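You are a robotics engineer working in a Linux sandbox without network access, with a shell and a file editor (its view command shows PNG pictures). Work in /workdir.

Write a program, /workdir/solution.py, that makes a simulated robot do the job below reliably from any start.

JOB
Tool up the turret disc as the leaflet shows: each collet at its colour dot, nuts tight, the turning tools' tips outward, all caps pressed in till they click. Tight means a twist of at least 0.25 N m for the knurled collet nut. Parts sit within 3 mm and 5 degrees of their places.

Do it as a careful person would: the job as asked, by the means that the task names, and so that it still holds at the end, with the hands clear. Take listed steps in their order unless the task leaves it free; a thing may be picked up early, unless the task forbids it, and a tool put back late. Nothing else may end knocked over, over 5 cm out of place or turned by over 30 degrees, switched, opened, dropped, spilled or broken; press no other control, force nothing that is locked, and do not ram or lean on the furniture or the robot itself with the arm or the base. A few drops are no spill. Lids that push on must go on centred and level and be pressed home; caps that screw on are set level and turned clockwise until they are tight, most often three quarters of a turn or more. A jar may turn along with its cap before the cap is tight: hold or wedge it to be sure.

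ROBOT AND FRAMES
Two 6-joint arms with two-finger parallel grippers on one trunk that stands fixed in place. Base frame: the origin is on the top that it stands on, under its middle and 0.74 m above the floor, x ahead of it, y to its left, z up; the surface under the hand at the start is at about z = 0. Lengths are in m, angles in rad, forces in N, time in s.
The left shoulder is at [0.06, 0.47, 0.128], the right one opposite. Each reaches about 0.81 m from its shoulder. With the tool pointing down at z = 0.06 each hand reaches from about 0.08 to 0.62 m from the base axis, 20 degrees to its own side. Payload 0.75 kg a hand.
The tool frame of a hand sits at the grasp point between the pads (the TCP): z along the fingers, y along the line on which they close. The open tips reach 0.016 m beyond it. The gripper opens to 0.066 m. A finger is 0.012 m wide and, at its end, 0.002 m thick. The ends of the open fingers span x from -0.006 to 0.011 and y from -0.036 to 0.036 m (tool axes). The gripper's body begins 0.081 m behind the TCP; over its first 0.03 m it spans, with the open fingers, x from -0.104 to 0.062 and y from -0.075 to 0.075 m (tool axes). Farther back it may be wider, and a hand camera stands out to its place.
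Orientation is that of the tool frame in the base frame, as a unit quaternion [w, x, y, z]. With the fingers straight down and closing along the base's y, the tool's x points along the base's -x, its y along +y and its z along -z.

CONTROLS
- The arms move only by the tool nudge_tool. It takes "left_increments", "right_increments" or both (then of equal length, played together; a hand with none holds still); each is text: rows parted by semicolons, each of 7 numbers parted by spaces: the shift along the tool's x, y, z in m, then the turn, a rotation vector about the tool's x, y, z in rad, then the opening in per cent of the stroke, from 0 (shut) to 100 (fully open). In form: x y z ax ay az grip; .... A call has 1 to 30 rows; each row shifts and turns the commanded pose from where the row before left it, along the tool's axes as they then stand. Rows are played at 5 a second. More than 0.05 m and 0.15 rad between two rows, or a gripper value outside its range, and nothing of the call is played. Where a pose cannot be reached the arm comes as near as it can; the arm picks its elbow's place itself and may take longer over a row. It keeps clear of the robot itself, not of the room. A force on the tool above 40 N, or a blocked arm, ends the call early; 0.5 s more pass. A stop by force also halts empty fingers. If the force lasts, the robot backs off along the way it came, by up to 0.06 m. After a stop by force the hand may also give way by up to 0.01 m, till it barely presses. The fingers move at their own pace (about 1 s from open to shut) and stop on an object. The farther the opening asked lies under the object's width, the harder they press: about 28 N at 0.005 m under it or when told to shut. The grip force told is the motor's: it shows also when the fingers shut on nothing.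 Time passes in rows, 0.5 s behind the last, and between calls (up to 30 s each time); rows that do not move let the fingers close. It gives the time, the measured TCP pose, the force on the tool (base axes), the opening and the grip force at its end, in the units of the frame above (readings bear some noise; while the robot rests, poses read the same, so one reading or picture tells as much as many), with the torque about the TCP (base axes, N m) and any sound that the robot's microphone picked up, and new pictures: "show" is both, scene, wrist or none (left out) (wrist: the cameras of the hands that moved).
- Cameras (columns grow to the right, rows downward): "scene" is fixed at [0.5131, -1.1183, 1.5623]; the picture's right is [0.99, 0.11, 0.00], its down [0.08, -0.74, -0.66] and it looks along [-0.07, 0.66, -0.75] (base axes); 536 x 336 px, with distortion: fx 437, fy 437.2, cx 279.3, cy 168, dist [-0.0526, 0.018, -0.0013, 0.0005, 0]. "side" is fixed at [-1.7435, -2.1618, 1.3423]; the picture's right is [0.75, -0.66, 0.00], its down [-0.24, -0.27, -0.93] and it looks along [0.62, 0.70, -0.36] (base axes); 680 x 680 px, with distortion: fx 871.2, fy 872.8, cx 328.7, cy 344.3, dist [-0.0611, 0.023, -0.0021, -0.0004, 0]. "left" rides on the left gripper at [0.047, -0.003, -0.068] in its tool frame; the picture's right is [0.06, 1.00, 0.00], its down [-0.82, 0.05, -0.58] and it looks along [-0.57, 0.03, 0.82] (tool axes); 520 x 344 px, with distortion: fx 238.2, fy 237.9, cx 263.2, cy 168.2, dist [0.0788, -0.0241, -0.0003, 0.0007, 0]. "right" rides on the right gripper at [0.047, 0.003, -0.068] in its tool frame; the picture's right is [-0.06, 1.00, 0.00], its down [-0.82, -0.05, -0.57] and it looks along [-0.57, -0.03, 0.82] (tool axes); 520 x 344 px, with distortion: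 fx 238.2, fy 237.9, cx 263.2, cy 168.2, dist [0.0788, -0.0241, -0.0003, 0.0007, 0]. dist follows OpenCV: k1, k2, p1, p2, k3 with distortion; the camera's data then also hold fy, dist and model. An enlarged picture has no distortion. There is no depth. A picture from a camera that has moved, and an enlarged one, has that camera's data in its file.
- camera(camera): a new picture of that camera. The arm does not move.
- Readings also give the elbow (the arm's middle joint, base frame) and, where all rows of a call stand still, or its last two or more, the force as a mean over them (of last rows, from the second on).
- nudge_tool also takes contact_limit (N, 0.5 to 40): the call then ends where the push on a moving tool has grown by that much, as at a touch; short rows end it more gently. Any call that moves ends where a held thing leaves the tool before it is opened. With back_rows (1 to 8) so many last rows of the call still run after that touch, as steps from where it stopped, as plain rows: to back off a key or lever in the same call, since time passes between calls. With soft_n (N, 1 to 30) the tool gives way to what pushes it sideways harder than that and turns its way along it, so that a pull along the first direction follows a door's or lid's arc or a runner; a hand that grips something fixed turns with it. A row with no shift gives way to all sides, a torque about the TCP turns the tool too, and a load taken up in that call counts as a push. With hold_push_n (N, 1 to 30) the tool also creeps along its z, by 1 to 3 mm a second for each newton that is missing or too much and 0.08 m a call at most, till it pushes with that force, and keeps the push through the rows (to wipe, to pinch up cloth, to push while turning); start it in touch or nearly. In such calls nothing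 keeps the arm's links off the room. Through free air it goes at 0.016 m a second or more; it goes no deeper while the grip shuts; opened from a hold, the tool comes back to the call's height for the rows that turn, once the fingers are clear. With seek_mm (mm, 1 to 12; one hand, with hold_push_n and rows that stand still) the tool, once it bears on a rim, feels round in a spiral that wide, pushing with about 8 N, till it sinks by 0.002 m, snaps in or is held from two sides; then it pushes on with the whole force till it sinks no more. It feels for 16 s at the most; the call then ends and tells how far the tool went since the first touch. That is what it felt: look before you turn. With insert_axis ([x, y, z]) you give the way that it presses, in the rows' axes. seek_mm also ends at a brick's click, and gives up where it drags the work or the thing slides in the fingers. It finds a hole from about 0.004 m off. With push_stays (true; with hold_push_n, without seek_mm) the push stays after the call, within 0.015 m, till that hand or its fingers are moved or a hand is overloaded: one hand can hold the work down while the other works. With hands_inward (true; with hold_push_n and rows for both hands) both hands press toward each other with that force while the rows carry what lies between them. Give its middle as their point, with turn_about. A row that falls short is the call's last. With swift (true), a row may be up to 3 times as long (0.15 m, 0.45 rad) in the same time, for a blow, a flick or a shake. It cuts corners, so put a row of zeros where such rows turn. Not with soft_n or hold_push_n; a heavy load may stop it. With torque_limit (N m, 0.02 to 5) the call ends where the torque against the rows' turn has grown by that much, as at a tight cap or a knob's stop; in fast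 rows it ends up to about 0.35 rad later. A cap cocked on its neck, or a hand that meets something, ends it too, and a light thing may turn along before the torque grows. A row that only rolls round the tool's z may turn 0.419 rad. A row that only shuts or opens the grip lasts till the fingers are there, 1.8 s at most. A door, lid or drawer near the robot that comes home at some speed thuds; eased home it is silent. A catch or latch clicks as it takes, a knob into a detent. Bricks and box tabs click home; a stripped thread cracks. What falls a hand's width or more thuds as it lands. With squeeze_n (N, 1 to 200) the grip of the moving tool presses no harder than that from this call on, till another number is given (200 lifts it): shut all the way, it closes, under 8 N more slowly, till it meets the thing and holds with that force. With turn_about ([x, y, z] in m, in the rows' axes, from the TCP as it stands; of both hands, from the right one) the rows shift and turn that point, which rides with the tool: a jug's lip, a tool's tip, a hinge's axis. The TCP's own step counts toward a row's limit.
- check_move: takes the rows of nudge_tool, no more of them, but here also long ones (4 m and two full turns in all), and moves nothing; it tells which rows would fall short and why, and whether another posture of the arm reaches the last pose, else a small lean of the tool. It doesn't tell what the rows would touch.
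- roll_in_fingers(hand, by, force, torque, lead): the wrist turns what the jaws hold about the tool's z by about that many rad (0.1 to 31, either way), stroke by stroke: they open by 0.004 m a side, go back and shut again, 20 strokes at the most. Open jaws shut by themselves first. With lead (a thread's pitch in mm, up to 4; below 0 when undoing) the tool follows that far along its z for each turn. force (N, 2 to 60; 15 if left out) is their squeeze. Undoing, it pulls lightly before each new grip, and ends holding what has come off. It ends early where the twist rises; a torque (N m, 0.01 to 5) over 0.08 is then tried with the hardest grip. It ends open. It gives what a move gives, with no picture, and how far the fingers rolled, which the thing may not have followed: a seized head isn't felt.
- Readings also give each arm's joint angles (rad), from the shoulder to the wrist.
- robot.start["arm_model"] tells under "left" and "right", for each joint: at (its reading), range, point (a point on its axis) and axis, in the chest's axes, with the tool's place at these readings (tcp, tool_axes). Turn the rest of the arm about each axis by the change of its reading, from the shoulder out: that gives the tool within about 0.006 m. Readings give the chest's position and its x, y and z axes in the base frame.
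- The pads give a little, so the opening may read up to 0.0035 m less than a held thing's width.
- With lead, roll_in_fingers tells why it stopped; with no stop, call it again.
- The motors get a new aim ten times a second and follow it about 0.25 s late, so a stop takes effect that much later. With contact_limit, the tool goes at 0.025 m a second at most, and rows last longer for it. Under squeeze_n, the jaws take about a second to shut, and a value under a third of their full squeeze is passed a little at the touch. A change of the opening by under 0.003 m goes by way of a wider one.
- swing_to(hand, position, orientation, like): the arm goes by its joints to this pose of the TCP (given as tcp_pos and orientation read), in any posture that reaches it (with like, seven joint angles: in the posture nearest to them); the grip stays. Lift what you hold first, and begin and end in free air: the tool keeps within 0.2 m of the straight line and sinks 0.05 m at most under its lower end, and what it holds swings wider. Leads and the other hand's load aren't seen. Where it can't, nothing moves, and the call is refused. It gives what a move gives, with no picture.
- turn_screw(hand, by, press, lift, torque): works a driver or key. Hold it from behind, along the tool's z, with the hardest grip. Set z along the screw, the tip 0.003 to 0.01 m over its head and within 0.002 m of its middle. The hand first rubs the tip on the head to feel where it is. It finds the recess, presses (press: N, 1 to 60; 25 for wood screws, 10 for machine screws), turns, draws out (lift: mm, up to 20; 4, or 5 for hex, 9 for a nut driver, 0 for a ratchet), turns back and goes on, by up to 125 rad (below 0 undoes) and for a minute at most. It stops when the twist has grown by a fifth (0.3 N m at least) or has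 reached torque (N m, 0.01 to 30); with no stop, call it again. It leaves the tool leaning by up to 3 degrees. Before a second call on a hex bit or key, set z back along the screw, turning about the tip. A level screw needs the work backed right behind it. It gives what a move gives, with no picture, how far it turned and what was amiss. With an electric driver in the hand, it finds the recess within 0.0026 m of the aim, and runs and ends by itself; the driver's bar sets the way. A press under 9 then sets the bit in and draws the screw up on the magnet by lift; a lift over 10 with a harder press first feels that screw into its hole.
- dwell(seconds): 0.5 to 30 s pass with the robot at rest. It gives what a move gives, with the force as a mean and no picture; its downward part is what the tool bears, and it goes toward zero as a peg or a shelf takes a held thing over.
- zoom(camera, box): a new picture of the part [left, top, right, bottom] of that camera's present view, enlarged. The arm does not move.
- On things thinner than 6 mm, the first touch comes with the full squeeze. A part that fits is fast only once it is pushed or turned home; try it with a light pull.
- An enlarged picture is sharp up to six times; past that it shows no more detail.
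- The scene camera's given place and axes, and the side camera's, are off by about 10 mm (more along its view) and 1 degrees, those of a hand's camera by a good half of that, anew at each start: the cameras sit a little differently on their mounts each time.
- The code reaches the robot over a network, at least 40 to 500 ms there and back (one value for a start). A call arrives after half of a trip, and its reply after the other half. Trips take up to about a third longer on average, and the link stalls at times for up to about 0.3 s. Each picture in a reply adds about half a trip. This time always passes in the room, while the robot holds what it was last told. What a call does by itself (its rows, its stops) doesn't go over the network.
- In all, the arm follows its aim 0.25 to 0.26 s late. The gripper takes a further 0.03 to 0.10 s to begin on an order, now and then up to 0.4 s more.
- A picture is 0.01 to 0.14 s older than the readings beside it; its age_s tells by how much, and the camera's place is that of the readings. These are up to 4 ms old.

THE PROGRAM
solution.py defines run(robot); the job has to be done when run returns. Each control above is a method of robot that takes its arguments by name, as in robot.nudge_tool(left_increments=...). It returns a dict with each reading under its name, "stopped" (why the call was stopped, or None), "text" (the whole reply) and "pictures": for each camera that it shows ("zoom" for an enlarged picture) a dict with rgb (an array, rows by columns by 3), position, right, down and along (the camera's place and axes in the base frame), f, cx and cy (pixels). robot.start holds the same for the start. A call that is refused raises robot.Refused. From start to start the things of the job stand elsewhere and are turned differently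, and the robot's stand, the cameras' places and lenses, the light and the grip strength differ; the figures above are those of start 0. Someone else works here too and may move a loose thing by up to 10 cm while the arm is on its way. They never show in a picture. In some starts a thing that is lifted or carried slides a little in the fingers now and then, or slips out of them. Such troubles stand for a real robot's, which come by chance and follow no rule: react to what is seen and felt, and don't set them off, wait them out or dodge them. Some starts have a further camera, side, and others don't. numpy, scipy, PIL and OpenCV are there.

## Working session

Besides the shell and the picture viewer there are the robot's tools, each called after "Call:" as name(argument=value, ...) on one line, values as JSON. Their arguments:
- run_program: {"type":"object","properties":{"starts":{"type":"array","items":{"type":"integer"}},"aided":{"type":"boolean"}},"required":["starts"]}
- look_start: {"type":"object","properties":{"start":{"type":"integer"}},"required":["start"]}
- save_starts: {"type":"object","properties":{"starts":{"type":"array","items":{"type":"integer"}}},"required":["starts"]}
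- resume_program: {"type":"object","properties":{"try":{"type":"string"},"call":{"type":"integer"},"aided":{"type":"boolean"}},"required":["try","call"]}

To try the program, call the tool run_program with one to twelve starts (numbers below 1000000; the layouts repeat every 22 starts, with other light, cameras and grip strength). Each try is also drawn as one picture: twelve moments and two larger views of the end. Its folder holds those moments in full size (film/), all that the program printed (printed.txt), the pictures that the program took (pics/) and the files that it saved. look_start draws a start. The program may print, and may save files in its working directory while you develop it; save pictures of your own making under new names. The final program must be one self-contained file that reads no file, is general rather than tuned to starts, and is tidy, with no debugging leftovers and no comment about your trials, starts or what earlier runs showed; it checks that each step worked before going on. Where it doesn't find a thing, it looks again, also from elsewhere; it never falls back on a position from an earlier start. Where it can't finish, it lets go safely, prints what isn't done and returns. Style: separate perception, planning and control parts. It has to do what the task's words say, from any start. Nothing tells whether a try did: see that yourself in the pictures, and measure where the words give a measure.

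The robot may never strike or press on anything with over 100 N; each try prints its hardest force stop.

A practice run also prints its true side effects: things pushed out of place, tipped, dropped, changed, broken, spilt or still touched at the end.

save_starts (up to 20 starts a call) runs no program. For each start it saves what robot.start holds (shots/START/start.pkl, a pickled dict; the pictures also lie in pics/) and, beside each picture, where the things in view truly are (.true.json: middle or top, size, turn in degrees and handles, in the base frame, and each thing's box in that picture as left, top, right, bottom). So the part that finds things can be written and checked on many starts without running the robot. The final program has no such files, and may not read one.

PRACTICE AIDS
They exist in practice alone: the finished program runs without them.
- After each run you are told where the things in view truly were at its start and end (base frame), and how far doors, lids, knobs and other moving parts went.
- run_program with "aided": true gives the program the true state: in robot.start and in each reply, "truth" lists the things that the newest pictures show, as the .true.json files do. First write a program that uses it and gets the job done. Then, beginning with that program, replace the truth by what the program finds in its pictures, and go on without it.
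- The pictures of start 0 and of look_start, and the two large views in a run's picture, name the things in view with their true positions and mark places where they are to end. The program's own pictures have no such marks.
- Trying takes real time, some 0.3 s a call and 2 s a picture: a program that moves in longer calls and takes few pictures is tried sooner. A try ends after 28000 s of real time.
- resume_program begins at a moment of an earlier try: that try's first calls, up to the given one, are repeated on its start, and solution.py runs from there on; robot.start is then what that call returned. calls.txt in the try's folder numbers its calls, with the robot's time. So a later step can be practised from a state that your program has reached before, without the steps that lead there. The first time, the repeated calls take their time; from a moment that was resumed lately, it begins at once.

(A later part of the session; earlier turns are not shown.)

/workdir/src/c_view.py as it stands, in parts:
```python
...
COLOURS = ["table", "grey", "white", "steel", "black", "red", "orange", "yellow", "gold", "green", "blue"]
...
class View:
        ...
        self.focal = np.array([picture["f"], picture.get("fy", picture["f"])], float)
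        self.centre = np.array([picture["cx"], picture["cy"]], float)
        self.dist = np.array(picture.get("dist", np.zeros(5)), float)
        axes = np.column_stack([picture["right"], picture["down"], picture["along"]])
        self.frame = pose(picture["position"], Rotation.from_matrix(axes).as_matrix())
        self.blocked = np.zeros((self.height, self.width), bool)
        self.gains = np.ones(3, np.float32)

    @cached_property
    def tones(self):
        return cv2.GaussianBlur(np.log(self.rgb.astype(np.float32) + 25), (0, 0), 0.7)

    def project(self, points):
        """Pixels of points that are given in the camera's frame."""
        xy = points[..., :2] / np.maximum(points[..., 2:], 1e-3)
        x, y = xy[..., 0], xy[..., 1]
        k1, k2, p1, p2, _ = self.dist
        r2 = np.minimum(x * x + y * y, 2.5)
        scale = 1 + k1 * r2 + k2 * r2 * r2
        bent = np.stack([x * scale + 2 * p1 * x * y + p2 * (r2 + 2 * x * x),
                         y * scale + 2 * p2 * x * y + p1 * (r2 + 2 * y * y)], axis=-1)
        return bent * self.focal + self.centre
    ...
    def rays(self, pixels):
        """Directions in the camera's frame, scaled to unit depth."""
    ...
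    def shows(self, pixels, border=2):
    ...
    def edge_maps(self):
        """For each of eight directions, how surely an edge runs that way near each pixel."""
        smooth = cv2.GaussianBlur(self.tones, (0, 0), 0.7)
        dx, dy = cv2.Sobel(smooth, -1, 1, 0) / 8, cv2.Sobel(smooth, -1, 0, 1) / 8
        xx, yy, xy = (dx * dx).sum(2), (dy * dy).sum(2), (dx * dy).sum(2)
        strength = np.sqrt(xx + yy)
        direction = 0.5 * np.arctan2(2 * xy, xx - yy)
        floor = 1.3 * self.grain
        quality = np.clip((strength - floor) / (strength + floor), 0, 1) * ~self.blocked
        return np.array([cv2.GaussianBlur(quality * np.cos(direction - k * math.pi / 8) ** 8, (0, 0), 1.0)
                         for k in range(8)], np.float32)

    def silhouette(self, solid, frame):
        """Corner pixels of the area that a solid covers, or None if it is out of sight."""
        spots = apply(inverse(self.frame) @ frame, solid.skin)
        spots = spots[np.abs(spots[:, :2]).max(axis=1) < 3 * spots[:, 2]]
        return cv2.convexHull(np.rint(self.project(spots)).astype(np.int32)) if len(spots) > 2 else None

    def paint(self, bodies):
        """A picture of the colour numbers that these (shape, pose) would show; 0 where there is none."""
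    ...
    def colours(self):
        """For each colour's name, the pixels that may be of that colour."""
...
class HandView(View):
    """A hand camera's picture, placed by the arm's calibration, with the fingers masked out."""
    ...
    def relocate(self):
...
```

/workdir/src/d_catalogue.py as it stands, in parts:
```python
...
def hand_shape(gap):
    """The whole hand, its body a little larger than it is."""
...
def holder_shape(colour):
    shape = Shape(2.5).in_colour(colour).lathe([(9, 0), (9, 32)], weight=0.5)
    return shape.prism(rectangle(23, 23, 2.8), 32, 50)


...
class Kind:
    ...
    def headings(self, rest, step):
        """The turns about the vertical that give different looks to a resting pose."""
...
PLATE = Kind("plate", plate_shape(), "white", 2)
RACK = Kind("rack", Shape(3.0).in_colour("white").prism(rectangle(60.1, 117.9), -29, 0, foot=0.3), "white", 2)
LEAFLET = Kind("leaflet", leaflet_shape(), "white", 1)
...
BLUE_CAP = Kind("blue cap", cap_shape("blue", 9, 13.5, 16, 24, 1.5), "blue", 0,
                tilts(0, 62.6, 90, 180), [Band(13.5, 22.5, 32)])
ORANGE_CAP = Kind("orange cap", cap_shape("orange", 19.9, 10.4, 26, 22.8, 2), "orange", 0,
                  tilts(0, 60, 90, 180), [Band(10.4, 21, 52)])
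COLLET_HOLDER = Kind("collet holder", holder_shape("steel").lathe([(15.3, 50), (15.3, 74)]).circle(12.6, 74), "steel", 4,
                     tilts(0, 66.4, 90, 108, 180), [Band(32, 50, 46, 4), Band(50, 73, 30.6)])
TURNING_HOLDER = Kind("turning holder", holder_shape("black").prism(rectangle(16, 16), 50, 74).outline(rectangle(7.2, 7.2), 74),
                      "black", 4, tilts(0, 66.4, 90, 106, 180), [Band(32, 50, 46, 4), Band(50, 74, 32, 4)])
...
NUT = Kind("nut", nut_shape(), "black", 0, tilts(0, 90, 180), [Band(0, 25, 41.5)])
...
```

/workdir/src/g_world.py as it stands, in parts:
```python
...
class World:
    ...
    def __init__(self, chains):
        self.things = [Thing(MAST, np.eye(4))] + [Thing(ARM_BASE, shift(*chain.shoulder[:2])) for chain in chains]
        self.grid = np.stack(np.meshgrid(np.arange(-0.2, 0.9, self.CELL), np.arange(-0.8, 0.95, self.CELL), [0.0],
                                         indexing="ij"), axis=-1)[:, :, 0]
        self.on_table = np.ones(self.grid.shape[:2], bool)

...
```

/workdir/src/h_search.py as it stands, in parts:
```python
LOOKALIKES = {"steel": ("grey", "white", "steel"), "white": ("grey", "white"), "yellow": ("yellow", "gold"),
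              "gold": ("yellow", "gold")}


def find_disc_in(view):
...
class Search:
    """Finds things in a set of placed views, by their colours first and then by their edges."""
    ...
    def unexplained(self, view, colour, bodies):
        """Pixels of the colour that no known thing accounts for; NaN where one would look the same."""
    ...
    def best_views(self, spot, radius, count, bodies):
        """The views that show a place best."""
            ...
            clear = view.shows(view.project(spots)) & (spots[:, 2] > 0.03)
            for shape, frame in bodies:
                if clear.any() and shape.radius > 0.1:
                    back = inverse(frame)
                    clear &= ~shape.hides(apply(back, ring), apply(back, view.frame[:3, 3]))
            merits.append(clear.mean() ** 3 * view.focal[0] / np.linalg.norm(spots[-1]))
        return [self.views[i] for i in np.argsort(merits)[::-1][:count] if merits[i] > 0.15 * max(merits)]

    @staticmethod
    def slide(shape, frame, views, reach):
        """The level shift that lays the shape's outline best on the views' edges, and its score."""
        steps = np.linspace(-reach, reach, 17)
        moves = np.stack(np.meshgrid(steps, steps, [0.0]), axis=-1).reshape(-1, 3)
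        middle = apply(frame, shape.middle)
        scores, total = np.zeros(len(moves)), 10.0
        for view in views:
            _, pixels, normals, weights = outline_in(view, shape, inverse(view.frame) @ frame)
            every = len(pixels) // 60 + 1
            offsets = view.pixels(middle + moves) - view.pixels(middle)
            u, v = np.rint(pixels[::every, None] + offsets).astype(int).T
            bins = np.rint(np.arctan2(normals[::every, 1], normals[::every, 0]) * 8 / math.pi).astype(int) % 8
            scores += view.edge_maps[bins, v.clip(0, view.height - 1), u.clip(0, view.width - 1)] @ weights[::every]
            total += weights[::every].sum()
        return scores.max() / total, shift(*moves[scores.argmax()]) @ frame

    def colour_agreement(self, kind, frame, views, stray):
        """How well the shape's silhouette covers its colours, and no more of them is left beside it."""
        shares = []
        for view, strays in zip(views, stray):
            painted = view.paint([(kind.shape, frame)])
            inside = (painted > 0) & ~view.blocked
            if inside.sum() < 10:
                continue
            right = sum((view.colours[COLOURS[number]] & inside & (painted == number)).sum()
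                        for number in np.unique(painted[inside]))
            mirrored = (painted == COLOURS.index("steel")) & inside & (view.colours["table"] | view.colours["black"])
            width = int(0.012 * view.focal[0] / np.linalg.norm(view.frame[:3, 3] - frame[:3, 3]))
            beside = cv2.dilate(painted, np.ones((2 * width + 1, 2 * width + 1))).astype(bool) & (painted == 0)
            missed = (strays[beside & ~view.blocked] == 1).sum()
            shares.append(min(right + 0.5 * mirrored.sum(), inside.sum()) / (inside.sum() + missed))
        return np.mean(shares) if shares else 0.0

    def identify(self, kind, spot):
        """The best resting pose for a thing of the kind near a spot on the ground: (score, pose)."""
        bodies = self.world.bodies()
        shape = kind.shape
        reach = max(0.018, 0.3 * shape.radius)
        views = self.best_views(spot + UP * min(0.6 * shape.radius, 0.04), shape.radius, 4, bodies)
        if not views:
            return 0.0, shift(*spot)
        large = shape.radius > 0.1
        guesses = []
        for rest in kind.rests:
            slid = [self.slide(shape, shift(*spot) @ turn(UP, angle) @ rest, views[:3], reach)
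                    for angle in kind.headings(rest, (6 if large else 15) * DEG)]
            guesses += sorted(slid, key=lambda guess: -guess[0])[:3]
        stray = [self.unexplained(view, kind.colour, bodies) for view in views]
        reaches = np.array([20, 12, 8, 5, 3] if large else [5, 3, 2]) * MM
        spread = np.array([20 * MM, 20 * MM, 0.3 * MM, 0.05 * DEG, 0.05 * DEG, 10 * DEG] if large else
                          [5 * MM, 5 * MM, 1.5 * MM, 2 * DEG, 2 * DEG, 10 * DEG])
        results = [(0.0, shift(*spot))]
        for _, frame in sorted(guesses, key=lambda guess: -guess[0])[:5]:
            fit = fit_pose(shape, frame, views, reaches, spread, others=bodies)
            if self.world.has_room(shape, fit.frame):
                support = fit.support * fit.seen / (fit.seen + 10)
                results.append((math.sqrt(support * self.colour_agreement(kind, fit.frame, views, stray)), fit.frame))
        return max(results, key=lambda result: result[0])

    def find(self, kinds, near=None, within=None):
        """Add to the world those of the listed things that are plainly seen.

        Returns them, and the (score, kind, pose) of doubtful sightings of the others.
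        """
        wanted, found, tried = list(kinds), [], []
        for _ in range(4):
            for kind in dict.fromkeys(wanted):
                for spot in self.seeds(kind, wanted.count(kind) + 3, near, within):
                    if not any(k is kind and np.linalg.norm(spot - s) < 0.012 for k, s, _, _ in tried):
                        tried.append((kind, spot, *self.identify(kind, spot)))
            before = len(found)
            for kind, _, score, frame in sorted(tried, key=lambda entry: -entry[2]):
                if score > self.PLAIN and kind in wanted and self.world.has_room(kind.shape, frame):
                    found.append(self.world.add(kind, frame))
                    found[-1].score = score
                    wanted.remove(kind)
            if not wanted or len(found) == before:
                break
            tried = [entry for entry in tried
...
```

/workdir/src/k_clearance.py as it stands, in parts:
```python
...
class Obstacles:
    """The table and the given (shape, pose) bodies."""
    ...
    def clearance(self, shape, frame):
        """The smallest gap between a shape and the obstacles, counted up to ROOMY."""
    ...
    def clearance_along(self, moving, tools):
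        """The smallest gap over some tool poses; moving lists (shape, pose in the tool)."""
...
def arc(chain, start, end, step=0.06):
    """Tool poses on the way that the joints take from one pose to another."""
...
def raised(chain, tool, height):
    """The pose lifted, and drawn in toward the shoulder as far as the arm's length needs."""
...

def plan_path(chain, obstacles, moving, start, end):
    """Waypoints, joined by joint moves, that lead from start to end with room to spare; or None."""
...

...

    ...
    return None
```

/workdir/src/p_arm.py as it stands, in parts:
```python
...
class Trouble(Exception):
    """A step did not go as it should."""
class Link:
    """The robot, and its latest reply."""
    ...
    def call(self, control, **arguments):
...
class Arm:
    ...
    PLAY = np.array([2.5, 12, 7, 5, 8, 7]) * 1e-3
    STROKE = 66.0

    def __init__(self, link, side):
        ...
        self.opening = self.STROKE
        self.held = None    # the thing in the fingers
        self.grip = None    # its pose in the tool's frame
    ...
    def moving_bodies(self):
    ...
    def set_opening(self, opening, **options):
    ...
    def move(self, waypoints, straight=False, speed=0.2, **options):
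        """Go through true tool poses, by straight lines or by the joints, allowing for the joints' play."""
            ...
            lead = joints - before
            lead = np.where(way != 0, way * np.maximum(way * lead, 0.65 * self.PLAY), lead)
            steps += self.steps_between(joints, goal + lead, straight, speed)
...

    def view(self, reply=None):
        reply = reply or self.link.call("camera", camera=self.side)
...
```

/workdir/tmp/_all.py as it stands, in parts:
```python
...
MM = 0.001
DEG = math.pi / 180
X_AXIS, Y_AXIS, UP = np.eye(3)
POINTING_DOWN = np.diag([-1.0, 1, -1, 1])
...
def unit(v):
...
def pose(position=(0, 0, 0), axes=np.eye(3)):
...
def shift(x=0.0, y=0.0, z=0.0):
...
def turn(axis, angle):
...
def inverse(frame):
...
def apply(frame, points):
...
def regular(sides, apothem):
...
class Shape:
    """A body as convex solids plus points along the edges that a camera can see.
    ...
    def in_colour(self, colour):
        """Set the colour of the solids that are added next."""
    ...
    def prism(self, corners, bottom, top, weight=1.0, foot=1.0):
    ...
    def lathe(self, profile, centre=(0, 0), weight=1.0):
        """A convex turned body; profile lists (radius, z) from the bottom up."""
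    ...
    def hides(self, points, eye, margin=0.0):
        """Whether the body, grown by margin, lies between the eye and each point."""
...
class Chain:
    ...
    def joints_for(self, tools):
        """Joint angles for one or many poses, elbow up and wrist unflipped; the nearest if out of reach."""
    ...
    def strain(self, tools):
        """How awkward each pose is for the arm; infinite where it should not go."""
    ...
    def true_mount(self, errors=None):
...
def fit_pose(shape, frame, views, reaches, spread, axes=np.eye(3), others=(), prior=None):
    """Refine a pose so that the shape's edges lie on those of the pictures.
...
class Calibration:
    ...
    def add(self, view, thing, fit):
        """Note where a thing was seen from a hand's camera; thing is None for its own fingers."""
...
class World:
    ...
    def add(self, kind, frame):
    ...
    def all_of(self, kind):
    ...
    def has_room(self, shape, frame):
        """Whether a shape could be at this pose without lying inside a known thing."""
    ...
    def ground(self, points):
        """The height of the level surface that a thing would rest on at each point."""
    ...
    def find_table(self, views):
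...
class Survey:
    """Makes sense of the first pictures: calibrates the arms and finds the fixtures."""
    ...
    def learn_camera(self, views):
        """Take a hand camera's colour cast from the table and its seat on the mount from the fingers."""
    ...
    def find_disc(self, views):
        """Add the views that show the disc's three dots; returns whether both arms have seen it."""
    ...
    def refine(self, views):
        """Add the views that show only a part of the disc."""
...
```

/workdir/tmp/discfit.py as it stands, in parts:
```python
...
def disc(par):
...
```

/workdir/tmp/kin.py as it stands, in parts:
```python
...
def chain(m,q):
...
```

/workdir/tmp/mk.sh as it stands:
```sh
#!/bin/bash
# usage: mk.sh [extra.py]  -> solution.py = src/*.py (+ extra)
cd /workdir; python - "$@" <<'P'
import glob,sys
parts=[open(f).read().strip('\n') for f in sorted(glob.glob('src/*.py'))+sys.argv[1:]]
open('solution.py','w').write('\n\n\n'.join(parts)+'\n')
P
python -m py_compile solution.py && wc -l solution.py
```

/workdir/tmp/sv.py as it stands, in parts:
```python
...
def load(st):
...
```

View /workdir/tmp/v.png

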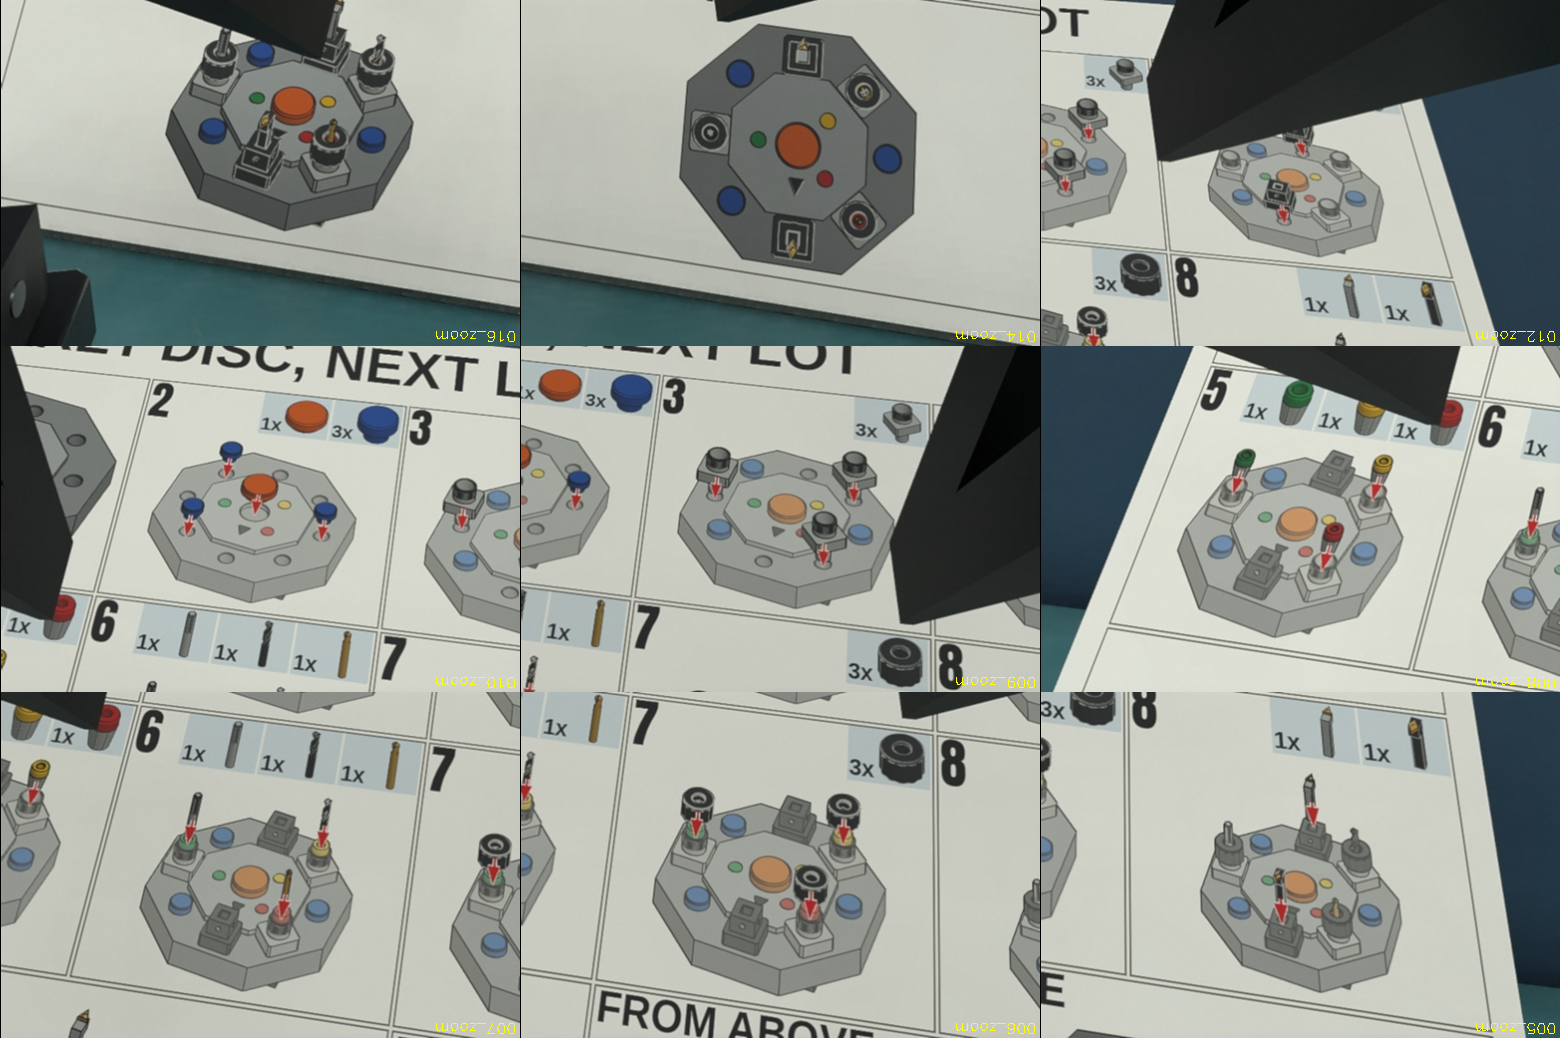

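```bash
cd /workdir && head -c 1500 runs/015_start130/calls.txt; echo; tail -n 4 runs/015_start130/calls.txt | cut -c1-300; python - <<'P'
import pickle
D=pickle.load(open('/workdir/runs/015_start130/survey.pkl','rb'))
print(D['start'].keys()); r=D['data'][3]['r']; print(r.keys()); print(r['text'])
print(D['start']['arm_model']['left']['range'])
P
cat runs/005_start0/pics/005_zoom.json | head -c 700
```

```text
1 4.3 s nudge_tool
2 7.1 s nudge_tool
3 9.4 s nudge_tool
4 12.2 s nudge_tool
5 15.1 s nudge_tool
6 17.7 s nudge_tool
7 20.1 s nudge_tool
8 27.0 s nudge_tool
9 29.0 s nudge_tool
10 31.6 s nudge_tool
11 34.9 s nudge_tool
12 38.8 s nudge_tool
13 41.1 s nudge_tool
14 43.0 s nudge_tool
15 45.9 s nudge_tool
16 48.1 s nudge_tool
17 53.1 s nudge_tool
18 56.9 s nudge_tool
19 59.5 s nudge_tool
20 64.1 s nudge_tool
21 66.9 s nudge_tool
22 69.3 s nudge_tool
23 73.1 s nudge_tool
24 76.7 s nudge_tool
25 79.4 s nudge_tool
26 84.0 s nudge_tool
27 86.8 s nudge_tool
28 88.6 s nudge_tool
29 93.2 s nudge_tool
30 99.1 s nudge_tool
31 100.7 s nudge_tool
32 101.7 s nudge_tool
33 102.7 s nudge_tool
34 103.7 s nudge_tool
35 104.8 s nudge_tool
36 105.8 s nudge_tool
37 106.9 s nudge_tool
38 108.0 s nudge_tool
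39 112.0 s nudge_tool
40 113.6 s nudge_tool
41 114.7 s nudge_tool
42 115.8 s nudge_tool
43 116.8 s nudge_tool
44 117.8 s nudge_tool
45 118.9 s nudge_tool
46 122.2 s nudge_tool
47 123.8 s nudge_tool
48 124.8 s nudge_tool
49 125.8 s nudge_tool
50 126.9 s nudge_tool
51 129.6 s nudge_tool
52 131.2 s nudge_tool
53 132.2 s nudge_tool
54 133.5 s nudge_tool
55 134.5 s nudge_tool
56 135.5 s nudge_tool
57 136.6 s nudge_tool
58 137.6 s nudge_tool
59 138.6 s nudge_tool
60 141.1 s nudge_tool
61 142.7 s nudge_tool
62 143.7 s nudge_tool
63 144.7 s nudge_tool
64 145.7 s nudge_tool
65 146.7 s nudge_tool
66 147.7 s nudge_tool
67 148.7 s nudge_tool
68 151.3 s nudge_tool
69 152.9 s nudge_tool
70 154.0 s nudge_tool
71
88 177.0 s nudge_tool
89 178.4 s nudge_tool
90 179.8 s nudge_tool
91 181.3 s nudge_tool
dict_keys(['stopped', 'text', 't', 'left_tcp_pos', 'left_orientation', 'left_wrist_force', 'left_wrist_torque', 'left_finger_gap', 'left_finger_force', 'left_joint angles', 'left_elbow', 'right_tcp_pos', 'right_orientation', 'right_wrist_force', 'right_wrist_torque', 'right_finger_gap', 'right_finger_force', 'right_joint angles', 'right_elbow', 'chest position', 'chest axes', 'pictures', 'arm_model'])
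dict_keys(['stopped', 'text', 't', 'left_tcp_pos', 'left_orientation', 'left_wrist_force', 'left_wrist_torque', 'left_finger_gap', 'left_finger_force', 'left_joint angles', 'left_elbow', 'right_tcp_pos', 'right_orientation', 'right_wrist_force', 'right_wrist_torque', 'right_finger_gap', 'right_finger_force', 'right_joint angles', 'right_elbow', "left joints allow a turn about the tool's z of", 'chest position', 'chest axes'])
t: 15.1
left_tcp_pos: [0.2037, 0.5096, 0.3097]
left_orientation: [-0.086, -0.133, 0.987, -0.019]
left_wrist_force: [2.2, 0.8, 2.8]
left_wrist_torque: [0.04, -0.23, -0.01]
left_finger_gap: 0.066
left_finger_force: 0.1
left_joint angles: [-0.286, -0.536, 0.0, 1.803, 0.014, 2.053, -0.012]
left_elbow: [-0.038, 0.4409, 0.4161]
right_tcp_pos: [0.2567, -0.4698, 0.3084]
right_orientation: [-0.002, -0.002, 1.0, 0.008]
right_wrist_force: [2.3, 0.5, 2.1]
right_wrist_torque: [-0.04, 0.0, 0.0]
right_finger_gap: 0.066
right_finger_force: 0.1
right_joint angles: [-0.016, -0.492, 0.0, 1.766, 0.017, 1.873, -0.014]
right_elbow: [-0.029, -0.469, 0.4211]
left joints allow a turn about the tool's z of: [2.967, -2.967]
chest position: [0.0001, 0.0001, 0.1281]
chest axes: [[1.0, 0.0, 0.0], [0.0, 1.0, 0.0], [0.0, 0.0, 1.0]]
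[[-3.05433, 3.05433], [-1.81514, 1.22173], [0.0, 0.0], [0.03491, 3.10669], [-3.05433, 3.05433], [-1.8326, 2.19911], [-3.05433, 3.05433]]
{"position": [0.3955, 0.0955, 0.247], "right": [-0.0359, 0.9978, -0.0543], "down": [0.0596, 0.0564, 0.9966], "along": [0.9976, 0.0325, -0.0615], "f": 968.7, "cx": 762.4, "cy": 593.6, "age_s": 0.039}
```

```bash
cd /workdir && python - <<'P'
s=open('src/d_catalogue.py').read()
s=s.replace('''    shape = Shape(2.5).in_colour(colour).lathe([(9, 0), (9, 32)], weight=0.5)
    return shape.prism(''','''    shape = Shape(2.5).lathe([(9, 0), (9, 32)], weight=0.5)
    return shape.in_colour(colour).prism(''')
s+='''
LOOSE_PARTS = [ORANGE_CAP] + [BLUE_CAP] * 3 + [COLLET_HOLDER] * 3 + [TURNING_HOLDER] * 2 + [NUT] * 3
'''
open('src/d_catalogue.py','w').write(s)

s=open('src/c_view.py').read()
s=s.replace('''    @cached_property
    def edge_maps(self):
        """For each of eight directions, how surely an edge runs that way near each pixel."""
        smooth = cv2.GaussianBlur(self.tones, (0, 0), 0.7)
''','''    @cached_property
    def edge_maps(self):
        """For each of eight directions, how surely an edge runs that way near each pixel."""
        smooth = cv2.GaussianBlur(self.tones, (0, 0), 0.7)
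        blur = max(1.0, self.focal[0] / 300)
''')
s=s.replace('''        return np.array([cv2.GaussianBlur(quality * np.cos(direction - k * math.pi / 8) ** 8, (0, 0), 1.0)
                         for k in range(8)], np.float32)''','''        return np.array([cv2.GaussianBlur(quality * np.cos(direction - k * math.pi / 8) ** 8, (0, 0), blur) * blur ** 0.7
                         for k in range(8)], np.float32)''')
s=s.replace('''    def silhouette(self, solid, frame):''','''    def box_round(self, pixels, most_zoom):
        """A part of the picture, of its own proportions, that holds the pixels."""
        size = np.array([self.width, self.height])
        low, high = pixels.min(axis=0) - 4, pixels.max(axis=0) + 4
        span = size * np.clip(((high - low) / size).max(), 1 / most_zoom, 1)
        corner = np.clip((low + high - span) / 2, 0, size - span)
        return [int(value) for value in (*corner, *(corner + span))]

    def silhouette(self, solid, frame):''')
open('src/c_view.py','w').write(s)

s=open('src/h_search.py').read()
a=s.index('    def colour_agreement'); b=s.index('    def find(self')
s=s[:a]+'''    @staticmethod
    def colour_agreement(shape, frame, view, strays, bodies):
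        """How well the shape's silhouette covers its colours, and no more of them is left beside it."""
        def range_of(body, place):
            return np.linalg.norm(apply(place, body.middle) - view.frame[:3, 3])

        distance = range_of(shape, frame)
        painted = view.paint([(shape, frame)])
        clear = ~view.blocked & (view.paint([b for b in bodies if b[0].radius < 0.1 and range_of(*b) < distance]) == 0)
        inside = (painted > 0) & clear
        if inside.sum() < 10:
            return 0.0, 0.0
        right = 0.0
        for number in np.unique(painted[inside]):
            name, area = COLOURS[number], inside & (painted == number)
            right += (view.colours[name] & area).sum()
            right += 0.5 * sum((view.colours[other] & ~view.colours[name] & area).sum() for other in REFLECTIONS.get(name, ()))
        width = 2 * int(0.012 * view.focal[0] / distance) + 1
        beside = (cv2.dilate(painted, np.ones((width, width))) > 0) & (painted == 0) & clear
        return right / (inside.sum() + (strays[beside] == 1).sum()), math.sqrt(inside.sum())

    def judge(self, kind, guesses, views, reaches, spread):
        """Fit each guess to the views; returns the best (score, pose)."""
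        bodies = self.world.bodies()
        strays = [self.unexplained(view, kind.colour, bodies) for view in views]
        results = [(0.0, guesses[0])]
        for frame in guesses:
            fit = fit_pose(kind.shape, frame, views, np.array(reaches) * MM, spread, others=bodies)
            if self.world.has_room(kind.shape, fit.frame):
                shares, sizes = np.transpose([self.colour_agreement(kind.shape, fit.frame, view, stray, bodies)
                                              for view, stray in zip(views, strays)])
                support = fit.support * fit.seen / (fit.seen + 10)
                results.append((math.sqrt(support * (shares @ sizes) / max(sizes.sum(), 1)), fit.frame))
        return max(results, key=lambda result: result[0])

    def identify(self, kind, spot):
        """The best resting pose for a thing of the kind near a spot on the ground: (score, pose)."""
        shape = kind.shape
        views = self.best_views(spot + UP * min(0.6 * shape.radius, 0.04), shape.radius, 4, self.world.bodies())
        if not views:
            return 0.0, shift(*spot)
        large = shape.radius > 0.1
        guesses = []
        for rest in kind.rests:
            slid = [self.slide(shape, shift(*spot) @ turn(UP, angle) @ rest, views[:3], max(0.018, 0.3 * shape.radius))
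                    for angle in kind.headings(rest, (6 if large else 15) * DEG)]
            guesses += sorted(slid, key=lambda guess: -guess[0])[:3]
        guesses = [frame for _, frame in sorted(guesses, key=lambda guess: -guess[0])[:6]]
        if large:
            return self.judge(kind, guesses, views, (20, 12, 8, 5, 3), [20 * MM, 20 * MM, 0.3 * MM, 0.05 * DEG, 0.05 * DEG, 10 * DEG])
        return self.judge(kind, guesses, views, (5, 3, 2, 1.5), [5 * MM, 5 * MM, 1.5 * MM, 3 * DEG, 3 * DEG, 10 * DEG])

'''+s[b:]
s=s.replace('''              "gold": ("yellow", "gold")}
''','''              "gold": ("yellow", "gold")}
REFLECTIONS = {"steel": ("table", "black"), "black": ("grey",)}
''')
open('src/h_search.py','w').write(s)

s=open('src/k_clearance.py').read()
a=s.index('def plan_path')
s=s[:a]+'''def plan_path(chain, obstacles, moving, start, end, lowest=0.1):
    """Waypoints, joined by joint moves, that lead from start to end with room to spare; or None.

    All but short ways keep the hand and its load above the given height.
    """
    need = np.array([min(0.018, obstacles.clearance_along(moving, [tool])) for tool in (start, end)])
    need -= 0.2 * np.abs(need) + MM

    def is_clear(a, b):
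        for tool in arc(chain, a, b)[1:]:
            away = np.array([np.linalg.norm(tool[:3, 3] - place[:3, 3]) for place in (start, end)])
            if obstacles.clearance_along(moving, [tool]) < min(0.018, *(need + 0.1 * away)):
                return False
        return True

    def above(tool, level):
        rise = level - min(apply(tool @ frame, shape.corners)[:, 2].min() for shape, frame in moving)
        return [raised(chain, tool, rise)] if rise > 0.01 else []

    if np.abs(chain.joints_for(start) - chain.joints_for(end)).max() < 0.2 and is_clear(start, end):
        return [end]
    for level in (lowest, 0.14, 0.19, 0.24, 0.29):
        out, back = above(start, max(level, lowest)), above(end, max(level, lowest))
        between = (start[:3, 3] + end[:3, 3]) / 2
        upright = raised(chain, pose(between * (1, 1, 0), POINTING_DOWN[:3, :3]), level + 0.1)
        for stops in (out + back, out + [upright] + back):
            if all(is_clear(p, q) for p, q in zip([start] + stops, stops + [end])):
                return stops + [end]
    return None
'''
open('src/k_clearance.py','w').write(s)
P
cat > src/m_lookout.py <<'P'
# =============================================================================
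# Planning: where to look from
# =============================================================================

VANTAGE_HEIGHT = 0.31


def vantage(chain, reach, azimuth=0, pitch=0, roll=0):
    """A tool pose well above everything on the table; the angles are in degrees."""
    return (shift(*chain.shoulder[:2]) @ turn(UP, azimuth * DEG) @ shift(reach, 0, VANTAGE_HEIGHT)
            @ turn(Y_AXIS, -pitch * DEG) @ turn(UP, roll * DEG) @ POINTING_DOWN)


@lru_cache(maxsize=None)
def vantages(chain):
    grid = itertools.product((0.15, 0.22, 0.3, 0.38, 0.45, 0.52), range(-105, 106, 15), (-20, -5, 10, 25), range(-90, 91, 45))
    tools = np.array([vantage(chain, *values) for values in grid])
    return tools[chain.strain(tools) < 2]


def ring_round(spot, radius):
    return spot + np.pad(regular(6, radius), ((0, 0), (0, 1)))


class Lookout:
    """Chooses poses from which a hand's camera shows some places, each time from a new side.

    lens is any view of that camera with open fingers. A place is a few points that are to be seen together.
    """

    def __init__(self, lens, places, bodies):
        self.chain, self.places, self.bodies = lens.chain, np.array(places), bodies
        self.obstacles = Obstacles(bodies)
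        self.tools = vantages(self.chain)
        self.joints = self.chain.joints_for(self.tools)
        cameras = self.tools @ self.chain.true_mount()
        self.eyes = cameras[:, :3, 3]
        spots = (self.places.reshape(-1, 3) - self.eyes[:, None]) @ cameras[:, :3, :3]
        shown = lens.shows(lens.project(spots).reshape(-1, 2), border=14) & (spots[..., 2].ravel() > 0.1)
        offsets = self.places.mean(axis=1) - self.eyes[:, None]
        self.rays = unit(offsets)
        self.merits = (shown.reshape(len(self.tools), len(self.places), -1).all(axis=2) * self.rays[..., 2] ** 2
                       * (0.33 / np.linalg.norm(offsets, axis=-1)) ** 2)
        self.wanted = np.ones(len(self.places))
        self.checked = set()

    def check(self, i):
        self.checked.add(i)
        self.merits[i] *= self.obstacles.clearance(hand_shape(66), self.tools[i]) > 0.025
        for shape, frame in self.bodies:
            back = inverse(frame)
            hidden = shape.hides(apply(back, self.places.reshape(-1, 3)), apply(back, self.eyes[i]))
            self.merits[i] *= 1 - hidden.reshape(len(self.places), -1).mean(axis=1)

    def next(self, tool):
        """The best pose to look from next, or None."""
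        travel = 1 + 0.15 * np.abs(self.joints - self.chain.joints_for(tool)).max(axis=1)
        while True:
            gains = self.merits @ self.wanted / travel
            best = gains.argmax()
            if gains[best] < 0.01:
                return None
            if best in self.checked:
                break
            self.check(best)
        self.seen = self.merits[best].copy()
        self.wanted *= np.exp(-2.5 * self.seen)
        self.merits *= 1 - (self.seen > 0) * np.exp(-np.square(self.rays - self.rays[best]).sum(axis=-1) / 0.12)
        return self.tools[best]
P
python - <<'P'
s=open('/workdir/src/p_arm.py').read()
s=s.replace("0.65 * self.PLAY","self.KICK * self.PLAY").replace("    STROKE = 66.0\n","    KICK = 0.35\n    STROKE = 66.0\n")
s=s.replace("        self.held = None ","        self.lens = HandView(link.reply[\"pictures\"][side], self.chain, link.reply)\n        self.held = None ")
a=s.index("    def view(self")
s=s[:a]+'''    def view(self):
        reply = self.link.call("camera", camera=self.side)
        return HandView(reply["pictures"][self.side], self.chain, self.link.reply)

    def zoom(self, points, most=6.0):
        """An enlarged view that holds the points."""
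        pixels = self.lens.project(apply(inverse(self.tool @ self.chain.true_mount()), points))
        reply = self.link.call("zoom", camera=self.side, box=self.lens.box_round(pixels, most))
        return HandView(reply["pictures"]["zoom"], self.chain, self.link.reply)


class Crew:
    """Both arms, moving among the things of the world and keeping out of each other's way."""

    def __init__(self, robot):
        self.link = Link(robot)
        self.arms = [Arm(self.link, side) for side in ("left", "right")]
        self.world = World([arm.chain for arm in self.arms])
        self.lowest = VANTAGE_HEIGHT - 0.035   # travel stays this high till the table's things are known

    def other(self, arm):
        return self.arms[1 - self.arms.index(arm)]

    def nearest(self, spot):
        return sorted(self.arms, key=lambda arm: np.linalg.norm(arm.chain.shoulder - spot))

    def obstacles(self, *apart_from):
        return Obstacles(self.world.bodies(*apart_from, *(arm.held for arm in self.arms)))

    def travel(self, arm, goal):
        """Move an arm to a pose, round the things and the other hand."""
        other = self.other(arm)
        bodies = self.world.bodies(arm.held) + [(hand_shape(round(other.gap)), other.tool)]
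        path = plan_path(arm.chain, Obstacles(bodies), arm.moving_bodies(), arm.tool, goal, self.lowest)
        if path is None:
            raise Trouble(f"the {arm.side} arm has no clear way")
        reply = arm.move(path)
        if reply["stopped"]:
            raise Trouble(f"the {arm.side} arm was stopped on its way: {reply['stopped']}")

    def park(self, arm):
        if np.linalg.norm(arm.tool[:3, 3] - vantage(arm.chain, 0.2)[:3, 3]) > 0.03:
            self.travel(arm, vantage(arm.chain, 0.2))

    def go(self, arm, goal):
        """Move an arm to a pose, with the other one out of the way."""
        other = self.other(arm)
        if (other.tool[1, 3] - goal[1, 3]) * np.sign(other.chain.shoulder[1]) < 0.4 or abs(other.tool[1, 3]) < 0.3:
            self.park(other)
        self.travel(arm, goal)
'''
open('/workdir/src/p_arm.py','w').write(s)
P
cat > src/q_scout.py <<'P'
# =============================================================================
# Control: looking about
# =============================================================================

class Scout:
    """Takes the hands' cameras round the table and keeps the world up to date."""

    def __init__(self, crew):
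        self.crew, self.world = crew, crew.world
        self.disc = None

    def tour(self, arm, places, stops, *apart_from):
        """Bring an arm to one good viewpoint after another; yields its lookout at each."""
        if arm.opening < arm.STROKE:
            arm.set_opening(arm.STROKE)
        lookout = Lookout(arm.lens, places, self.world.bodies(*apart_from))
        for _ in range(stops):
            tool = lookout.next(arm.tool)
            if tool is None:
                return
            self.crew.go(arm, tool)
            yield lookout

    def share(self, spots):
        """For each empty hand, the spots that lie nearer to it than to another."""
        arms = [arm for arm in self.crew.arms if not arm.held]
        nearest = np.argmin([np.linalg.norm(spots - arm.chain.shoulder, axis=1) for arm in arms], axis=0)
        return [(arm, nearest == i) for i, arm in enumerate(arms) if (nearest == i).any()]

    def sweep(self, stops, near=None, within=None):
        """Wide views that cover the table as far as the arms reach, or a part of it."""
        spots = self.world.grid[::8, ::8][self.world.on_table[::8, ::8]]
        spots = spots[np.linalg.norm(spots - near * (1, 1, 0), axis=1) < within] if near is not None else spots
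        spots = spots + UP * (self.world.ground(spots) + 0.02)[:, None]
        views = []
        for arm, mine in self.share(spots):
            mine &= np.linalg.norm(spots - arm.chain.shoulder, axis=1) < 0.66
            if mine.any():
                for lookout in self.tour(arm, spots[mine, None], stops):
                    views.append(arm.view())
                    if lookout.wanted.max() < 0.15:
                        break
        return views

    def close_ups(self, spots, radius=0.045, *apart_from):
        """Enlarged views of each spot, from two sides at least."""
        spots, views = np.array(spots), []
        for arm, mine in self.share(spots):
            places = np.array([ring_round(spot, radius) for spot in spots[mine]])
            counts = np.zeros(len(places))
            for lookout in self.tour(arm, places, 2 + len(places), *apart_from):
                due = (lookout.seen > 0.2 * lookout.seen.max()) & (counts < 2)
                while due.any():
                    views.append(arm.zoom(places[np.argmax(due * lookout.seen)], 3.5))
                    shown = views[-1].shows(views[-1].pixels(places.reshape(-1, 3))).reshape(len(places), -1).all(axis=1)
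                    shown[np.argmax(due * lookout.seen)] = True
                    counts += shown & due
                    due &= ~shown
                lookout.wanted = (counts < 2) / (1 + 0.5 * counts)
        return views

    def calibrate(self):
        """Sweep the table, and learn the arms' errors from the disc; returns the views."""
        survey = Survey(self.world, [arm.chain for arm in self.crew.arms])
        for arm in self.crew.arms:
            arm.move([shift(z=VANTAGE_HEIGHT - arm.tool[2, 3]) @ arm.tool], straight=True)
        views = self.sweep(12)
        for arm in self.crew.arms:
            survey.learn_camera([view for view in views if view.chain is arm.chain])
        survey.find_disc(views)
        if survey.disc is None:
            views += self.sweep(20)
            survey.find_disc(views)
        if survey.disc is None:
            raise Trouble("the disc was not found")
        for arm in self.crew.arms:
            arm.lens.relocate()
            views += [arm.view() for _ in self.tour(arm, [ring_round(survey.disc.frame[:3, 3] + UP * 0.02, 0.06)], 6)]
        if not survey.find_disc(views):
            raise Trouble("the disc was not seen by both hands")
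        survey.refine(views)
        self.disc = survey.disc
        return views

    def survey(self):
        """Find everything that the job needs, and what stands in its way."""
        views = self.calibrate()
        self.world.find_table(views)
        for kind in (LEAFLET, PLATE, RACK):
            if not Search(self.world, views).find([kind])[0]:
                views += self.sweep(6)
                Search(self.world, views).find([kind])
        return views
P
cat > tmp/devlog.py <<'P'
import pickle, time, traceback, base64
np.set_printoptions(precision=1, suppress=True, linewidth=200)
LOG=[]
_call=Link.call
def _logged(self, control, **a):
    r=_call(self, control, **a)
    LOG.append((control,a,{k:v for k,v in r.items() if k!='pictures'},{k:{n:x for n,x in p.items() if n!='rgb'} for k,p in r.get('pictures',{}).items()}))
    return r
Link.call=_logged
def savelog(robot,name='log.pkl'): pickle.dump(dict(start={k:v for k,v in robot.start.items() if k!='pictures'},log=LOG),open(name,'wb'))
P
cat > tmp/e3.py <<'P'
def run(robot):
    crew=Crew(robot); sc=Scout(crew); views=[]
    try:
        views=sc.survey(); print(len(views),len(LOG),crew.link.reply['t'])
        found,doubt=Search(crew.world,views).find(LOOSE_PARTS)
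        print(len(found),[(k.name,round(s,2)) for s,k,f in doubt])
        spots=[t.middle for t in found]+[apply(f,k.shape.middle) for s,k,f in doubt[:3]]
        views+=sc.close_ups(spots,0.045,*found); print(len(views),len(LOG),crew.link.reply['t'])
        rack=crew.world.all_of(RACK)[0]
        views+=sc.close_ups([apply(rack.frame,(0,y,0.02)) for y in(-0.06,0.06)],0.06); print(len(views),len(LOG),crew.link.reply['t'])
    except Exception: traceback.print_exc()
    savelog(robot)
    pickle.dump(dict(start=robot.start,errors={a.side:a.chain.errors for a in crew.arms},gains={a.side:a.chain.camera_gains for a in crew.arms},things=[(t.kind.name,t.frame) for t in crew.world.things],
      views=[dict(side=v.chain.side,rgb=v.rgb,focal=v.focal,centre=v.centre,dist=v.dist,read=v.read_frame,joints=v.joints,gap=v.gap) for v in views]),open('survey.pkl','wb'))
P
tmp/mk.sh tmp/devlog.py tmp/e3.py && cat > tmp/t11.py <<'P'
exec(open('/workdir/tmp/sv.py').read())
C,V,D=load(132); W=World(C.values())
for s,c in C.items():
    lens=HandView(D['start']['pictures'][s],c,D['start'])
    spots=W.grid[::8,::8].reshape(-1,3)+UP*.02; d={k:np.linalg.norm(spots-x.shoulder,axis=1) for k,x in C.items()}
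    m=(d[s]<=np.minimum(*d.values()))&(d[s]<.66); t=time.time()
    L=Lookout(lens,spots[m,None],W.bodies()); T=vantage(c,.2); print(m.sum(),len(L.tools),time.time()-t)
    for i in range(12):
        T=L.next(T); print(T[:2,3],c.joints_for(T),(L.wanted>.5).sum(),(L.wanted>.2).sum(),len(L.checked))
    print(time.time()-t); break
P
python tmp/t11.py
```

```text
1760 solution.py
519 1125 0.1952986717224121
[0.21 0.47] [ 0.    -0.585  1.823  0.     1.991  0.   ] 438 498 1
[0.135 0.34 ] [-1.047 -0.585  1.823  0.     1.991  0.785] 372 481 14
[0.06 0.69] [ 1.571 -0.366  1.668  0.     1.926 -0.785] 298 465 16
[0.329 0.739] [0.785 0.184 1.057 0.    1.987 0.   ] 235 429 17
[0.389 0.28 ] [-0.524  0.184  1.057  0.     1.987  0.   ] 171 395 18
[-0.018  0.18 ] [-1.833 -0.106  1.42   0.     1.915  0.785] 126 366 21
[0.389 0.66 ] [ 0.524  0.184  1.057 -0.     1.987  1.571] 100 329 39
[0.021 0.615] [ 1.833 -0.585  1.823 -0.     1.991  0.785] 83 293 46
[0.285 0.08 ] [-1.047  0.257  0.961 -0.     1.749 -1.571] 61 257 47
[0.06 0.09] [-1.571  0.184  1.057 -0.     1.987 -1.571] 54 225 82
[0.495 0.586] [ 0.262  0.257  0.961 -0.     1.749 -1.571] 50 193 99
[0.06 0.85] [ 1.571  0.184  1.057  0.     1.987 -1.571] 43 164 108
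0.4692721366882324
```

```bash
cd /workdir && python - <<'P'
s=open('src/m_lookout.py').read()
s=s.replace("    return tools[chain.strain(tools) < 2]","    return tools[(chain.strain(tools) < 2) & (np.abs(tools[:, 1, 3]) < 0.72) & (tools[:, 0, 3] > 0.03)]")
open('src/m_lookout.py','w').write(s)
s=open('src/g_world.py').read()
s=s.replace("        self.on_table = np.ones(self.grid.shape[:2], bool)","        self.on_table = (self.grid[..., 0] > -0.06) & (np.abs(self.grid[..., 1] - 0.1) < 0.7)")
open('src/g_world.py','w').write(s)
P
tmp/mk.sh tmp/devlog.py tmp/e3.py
```

```text
1760 solution.py
```

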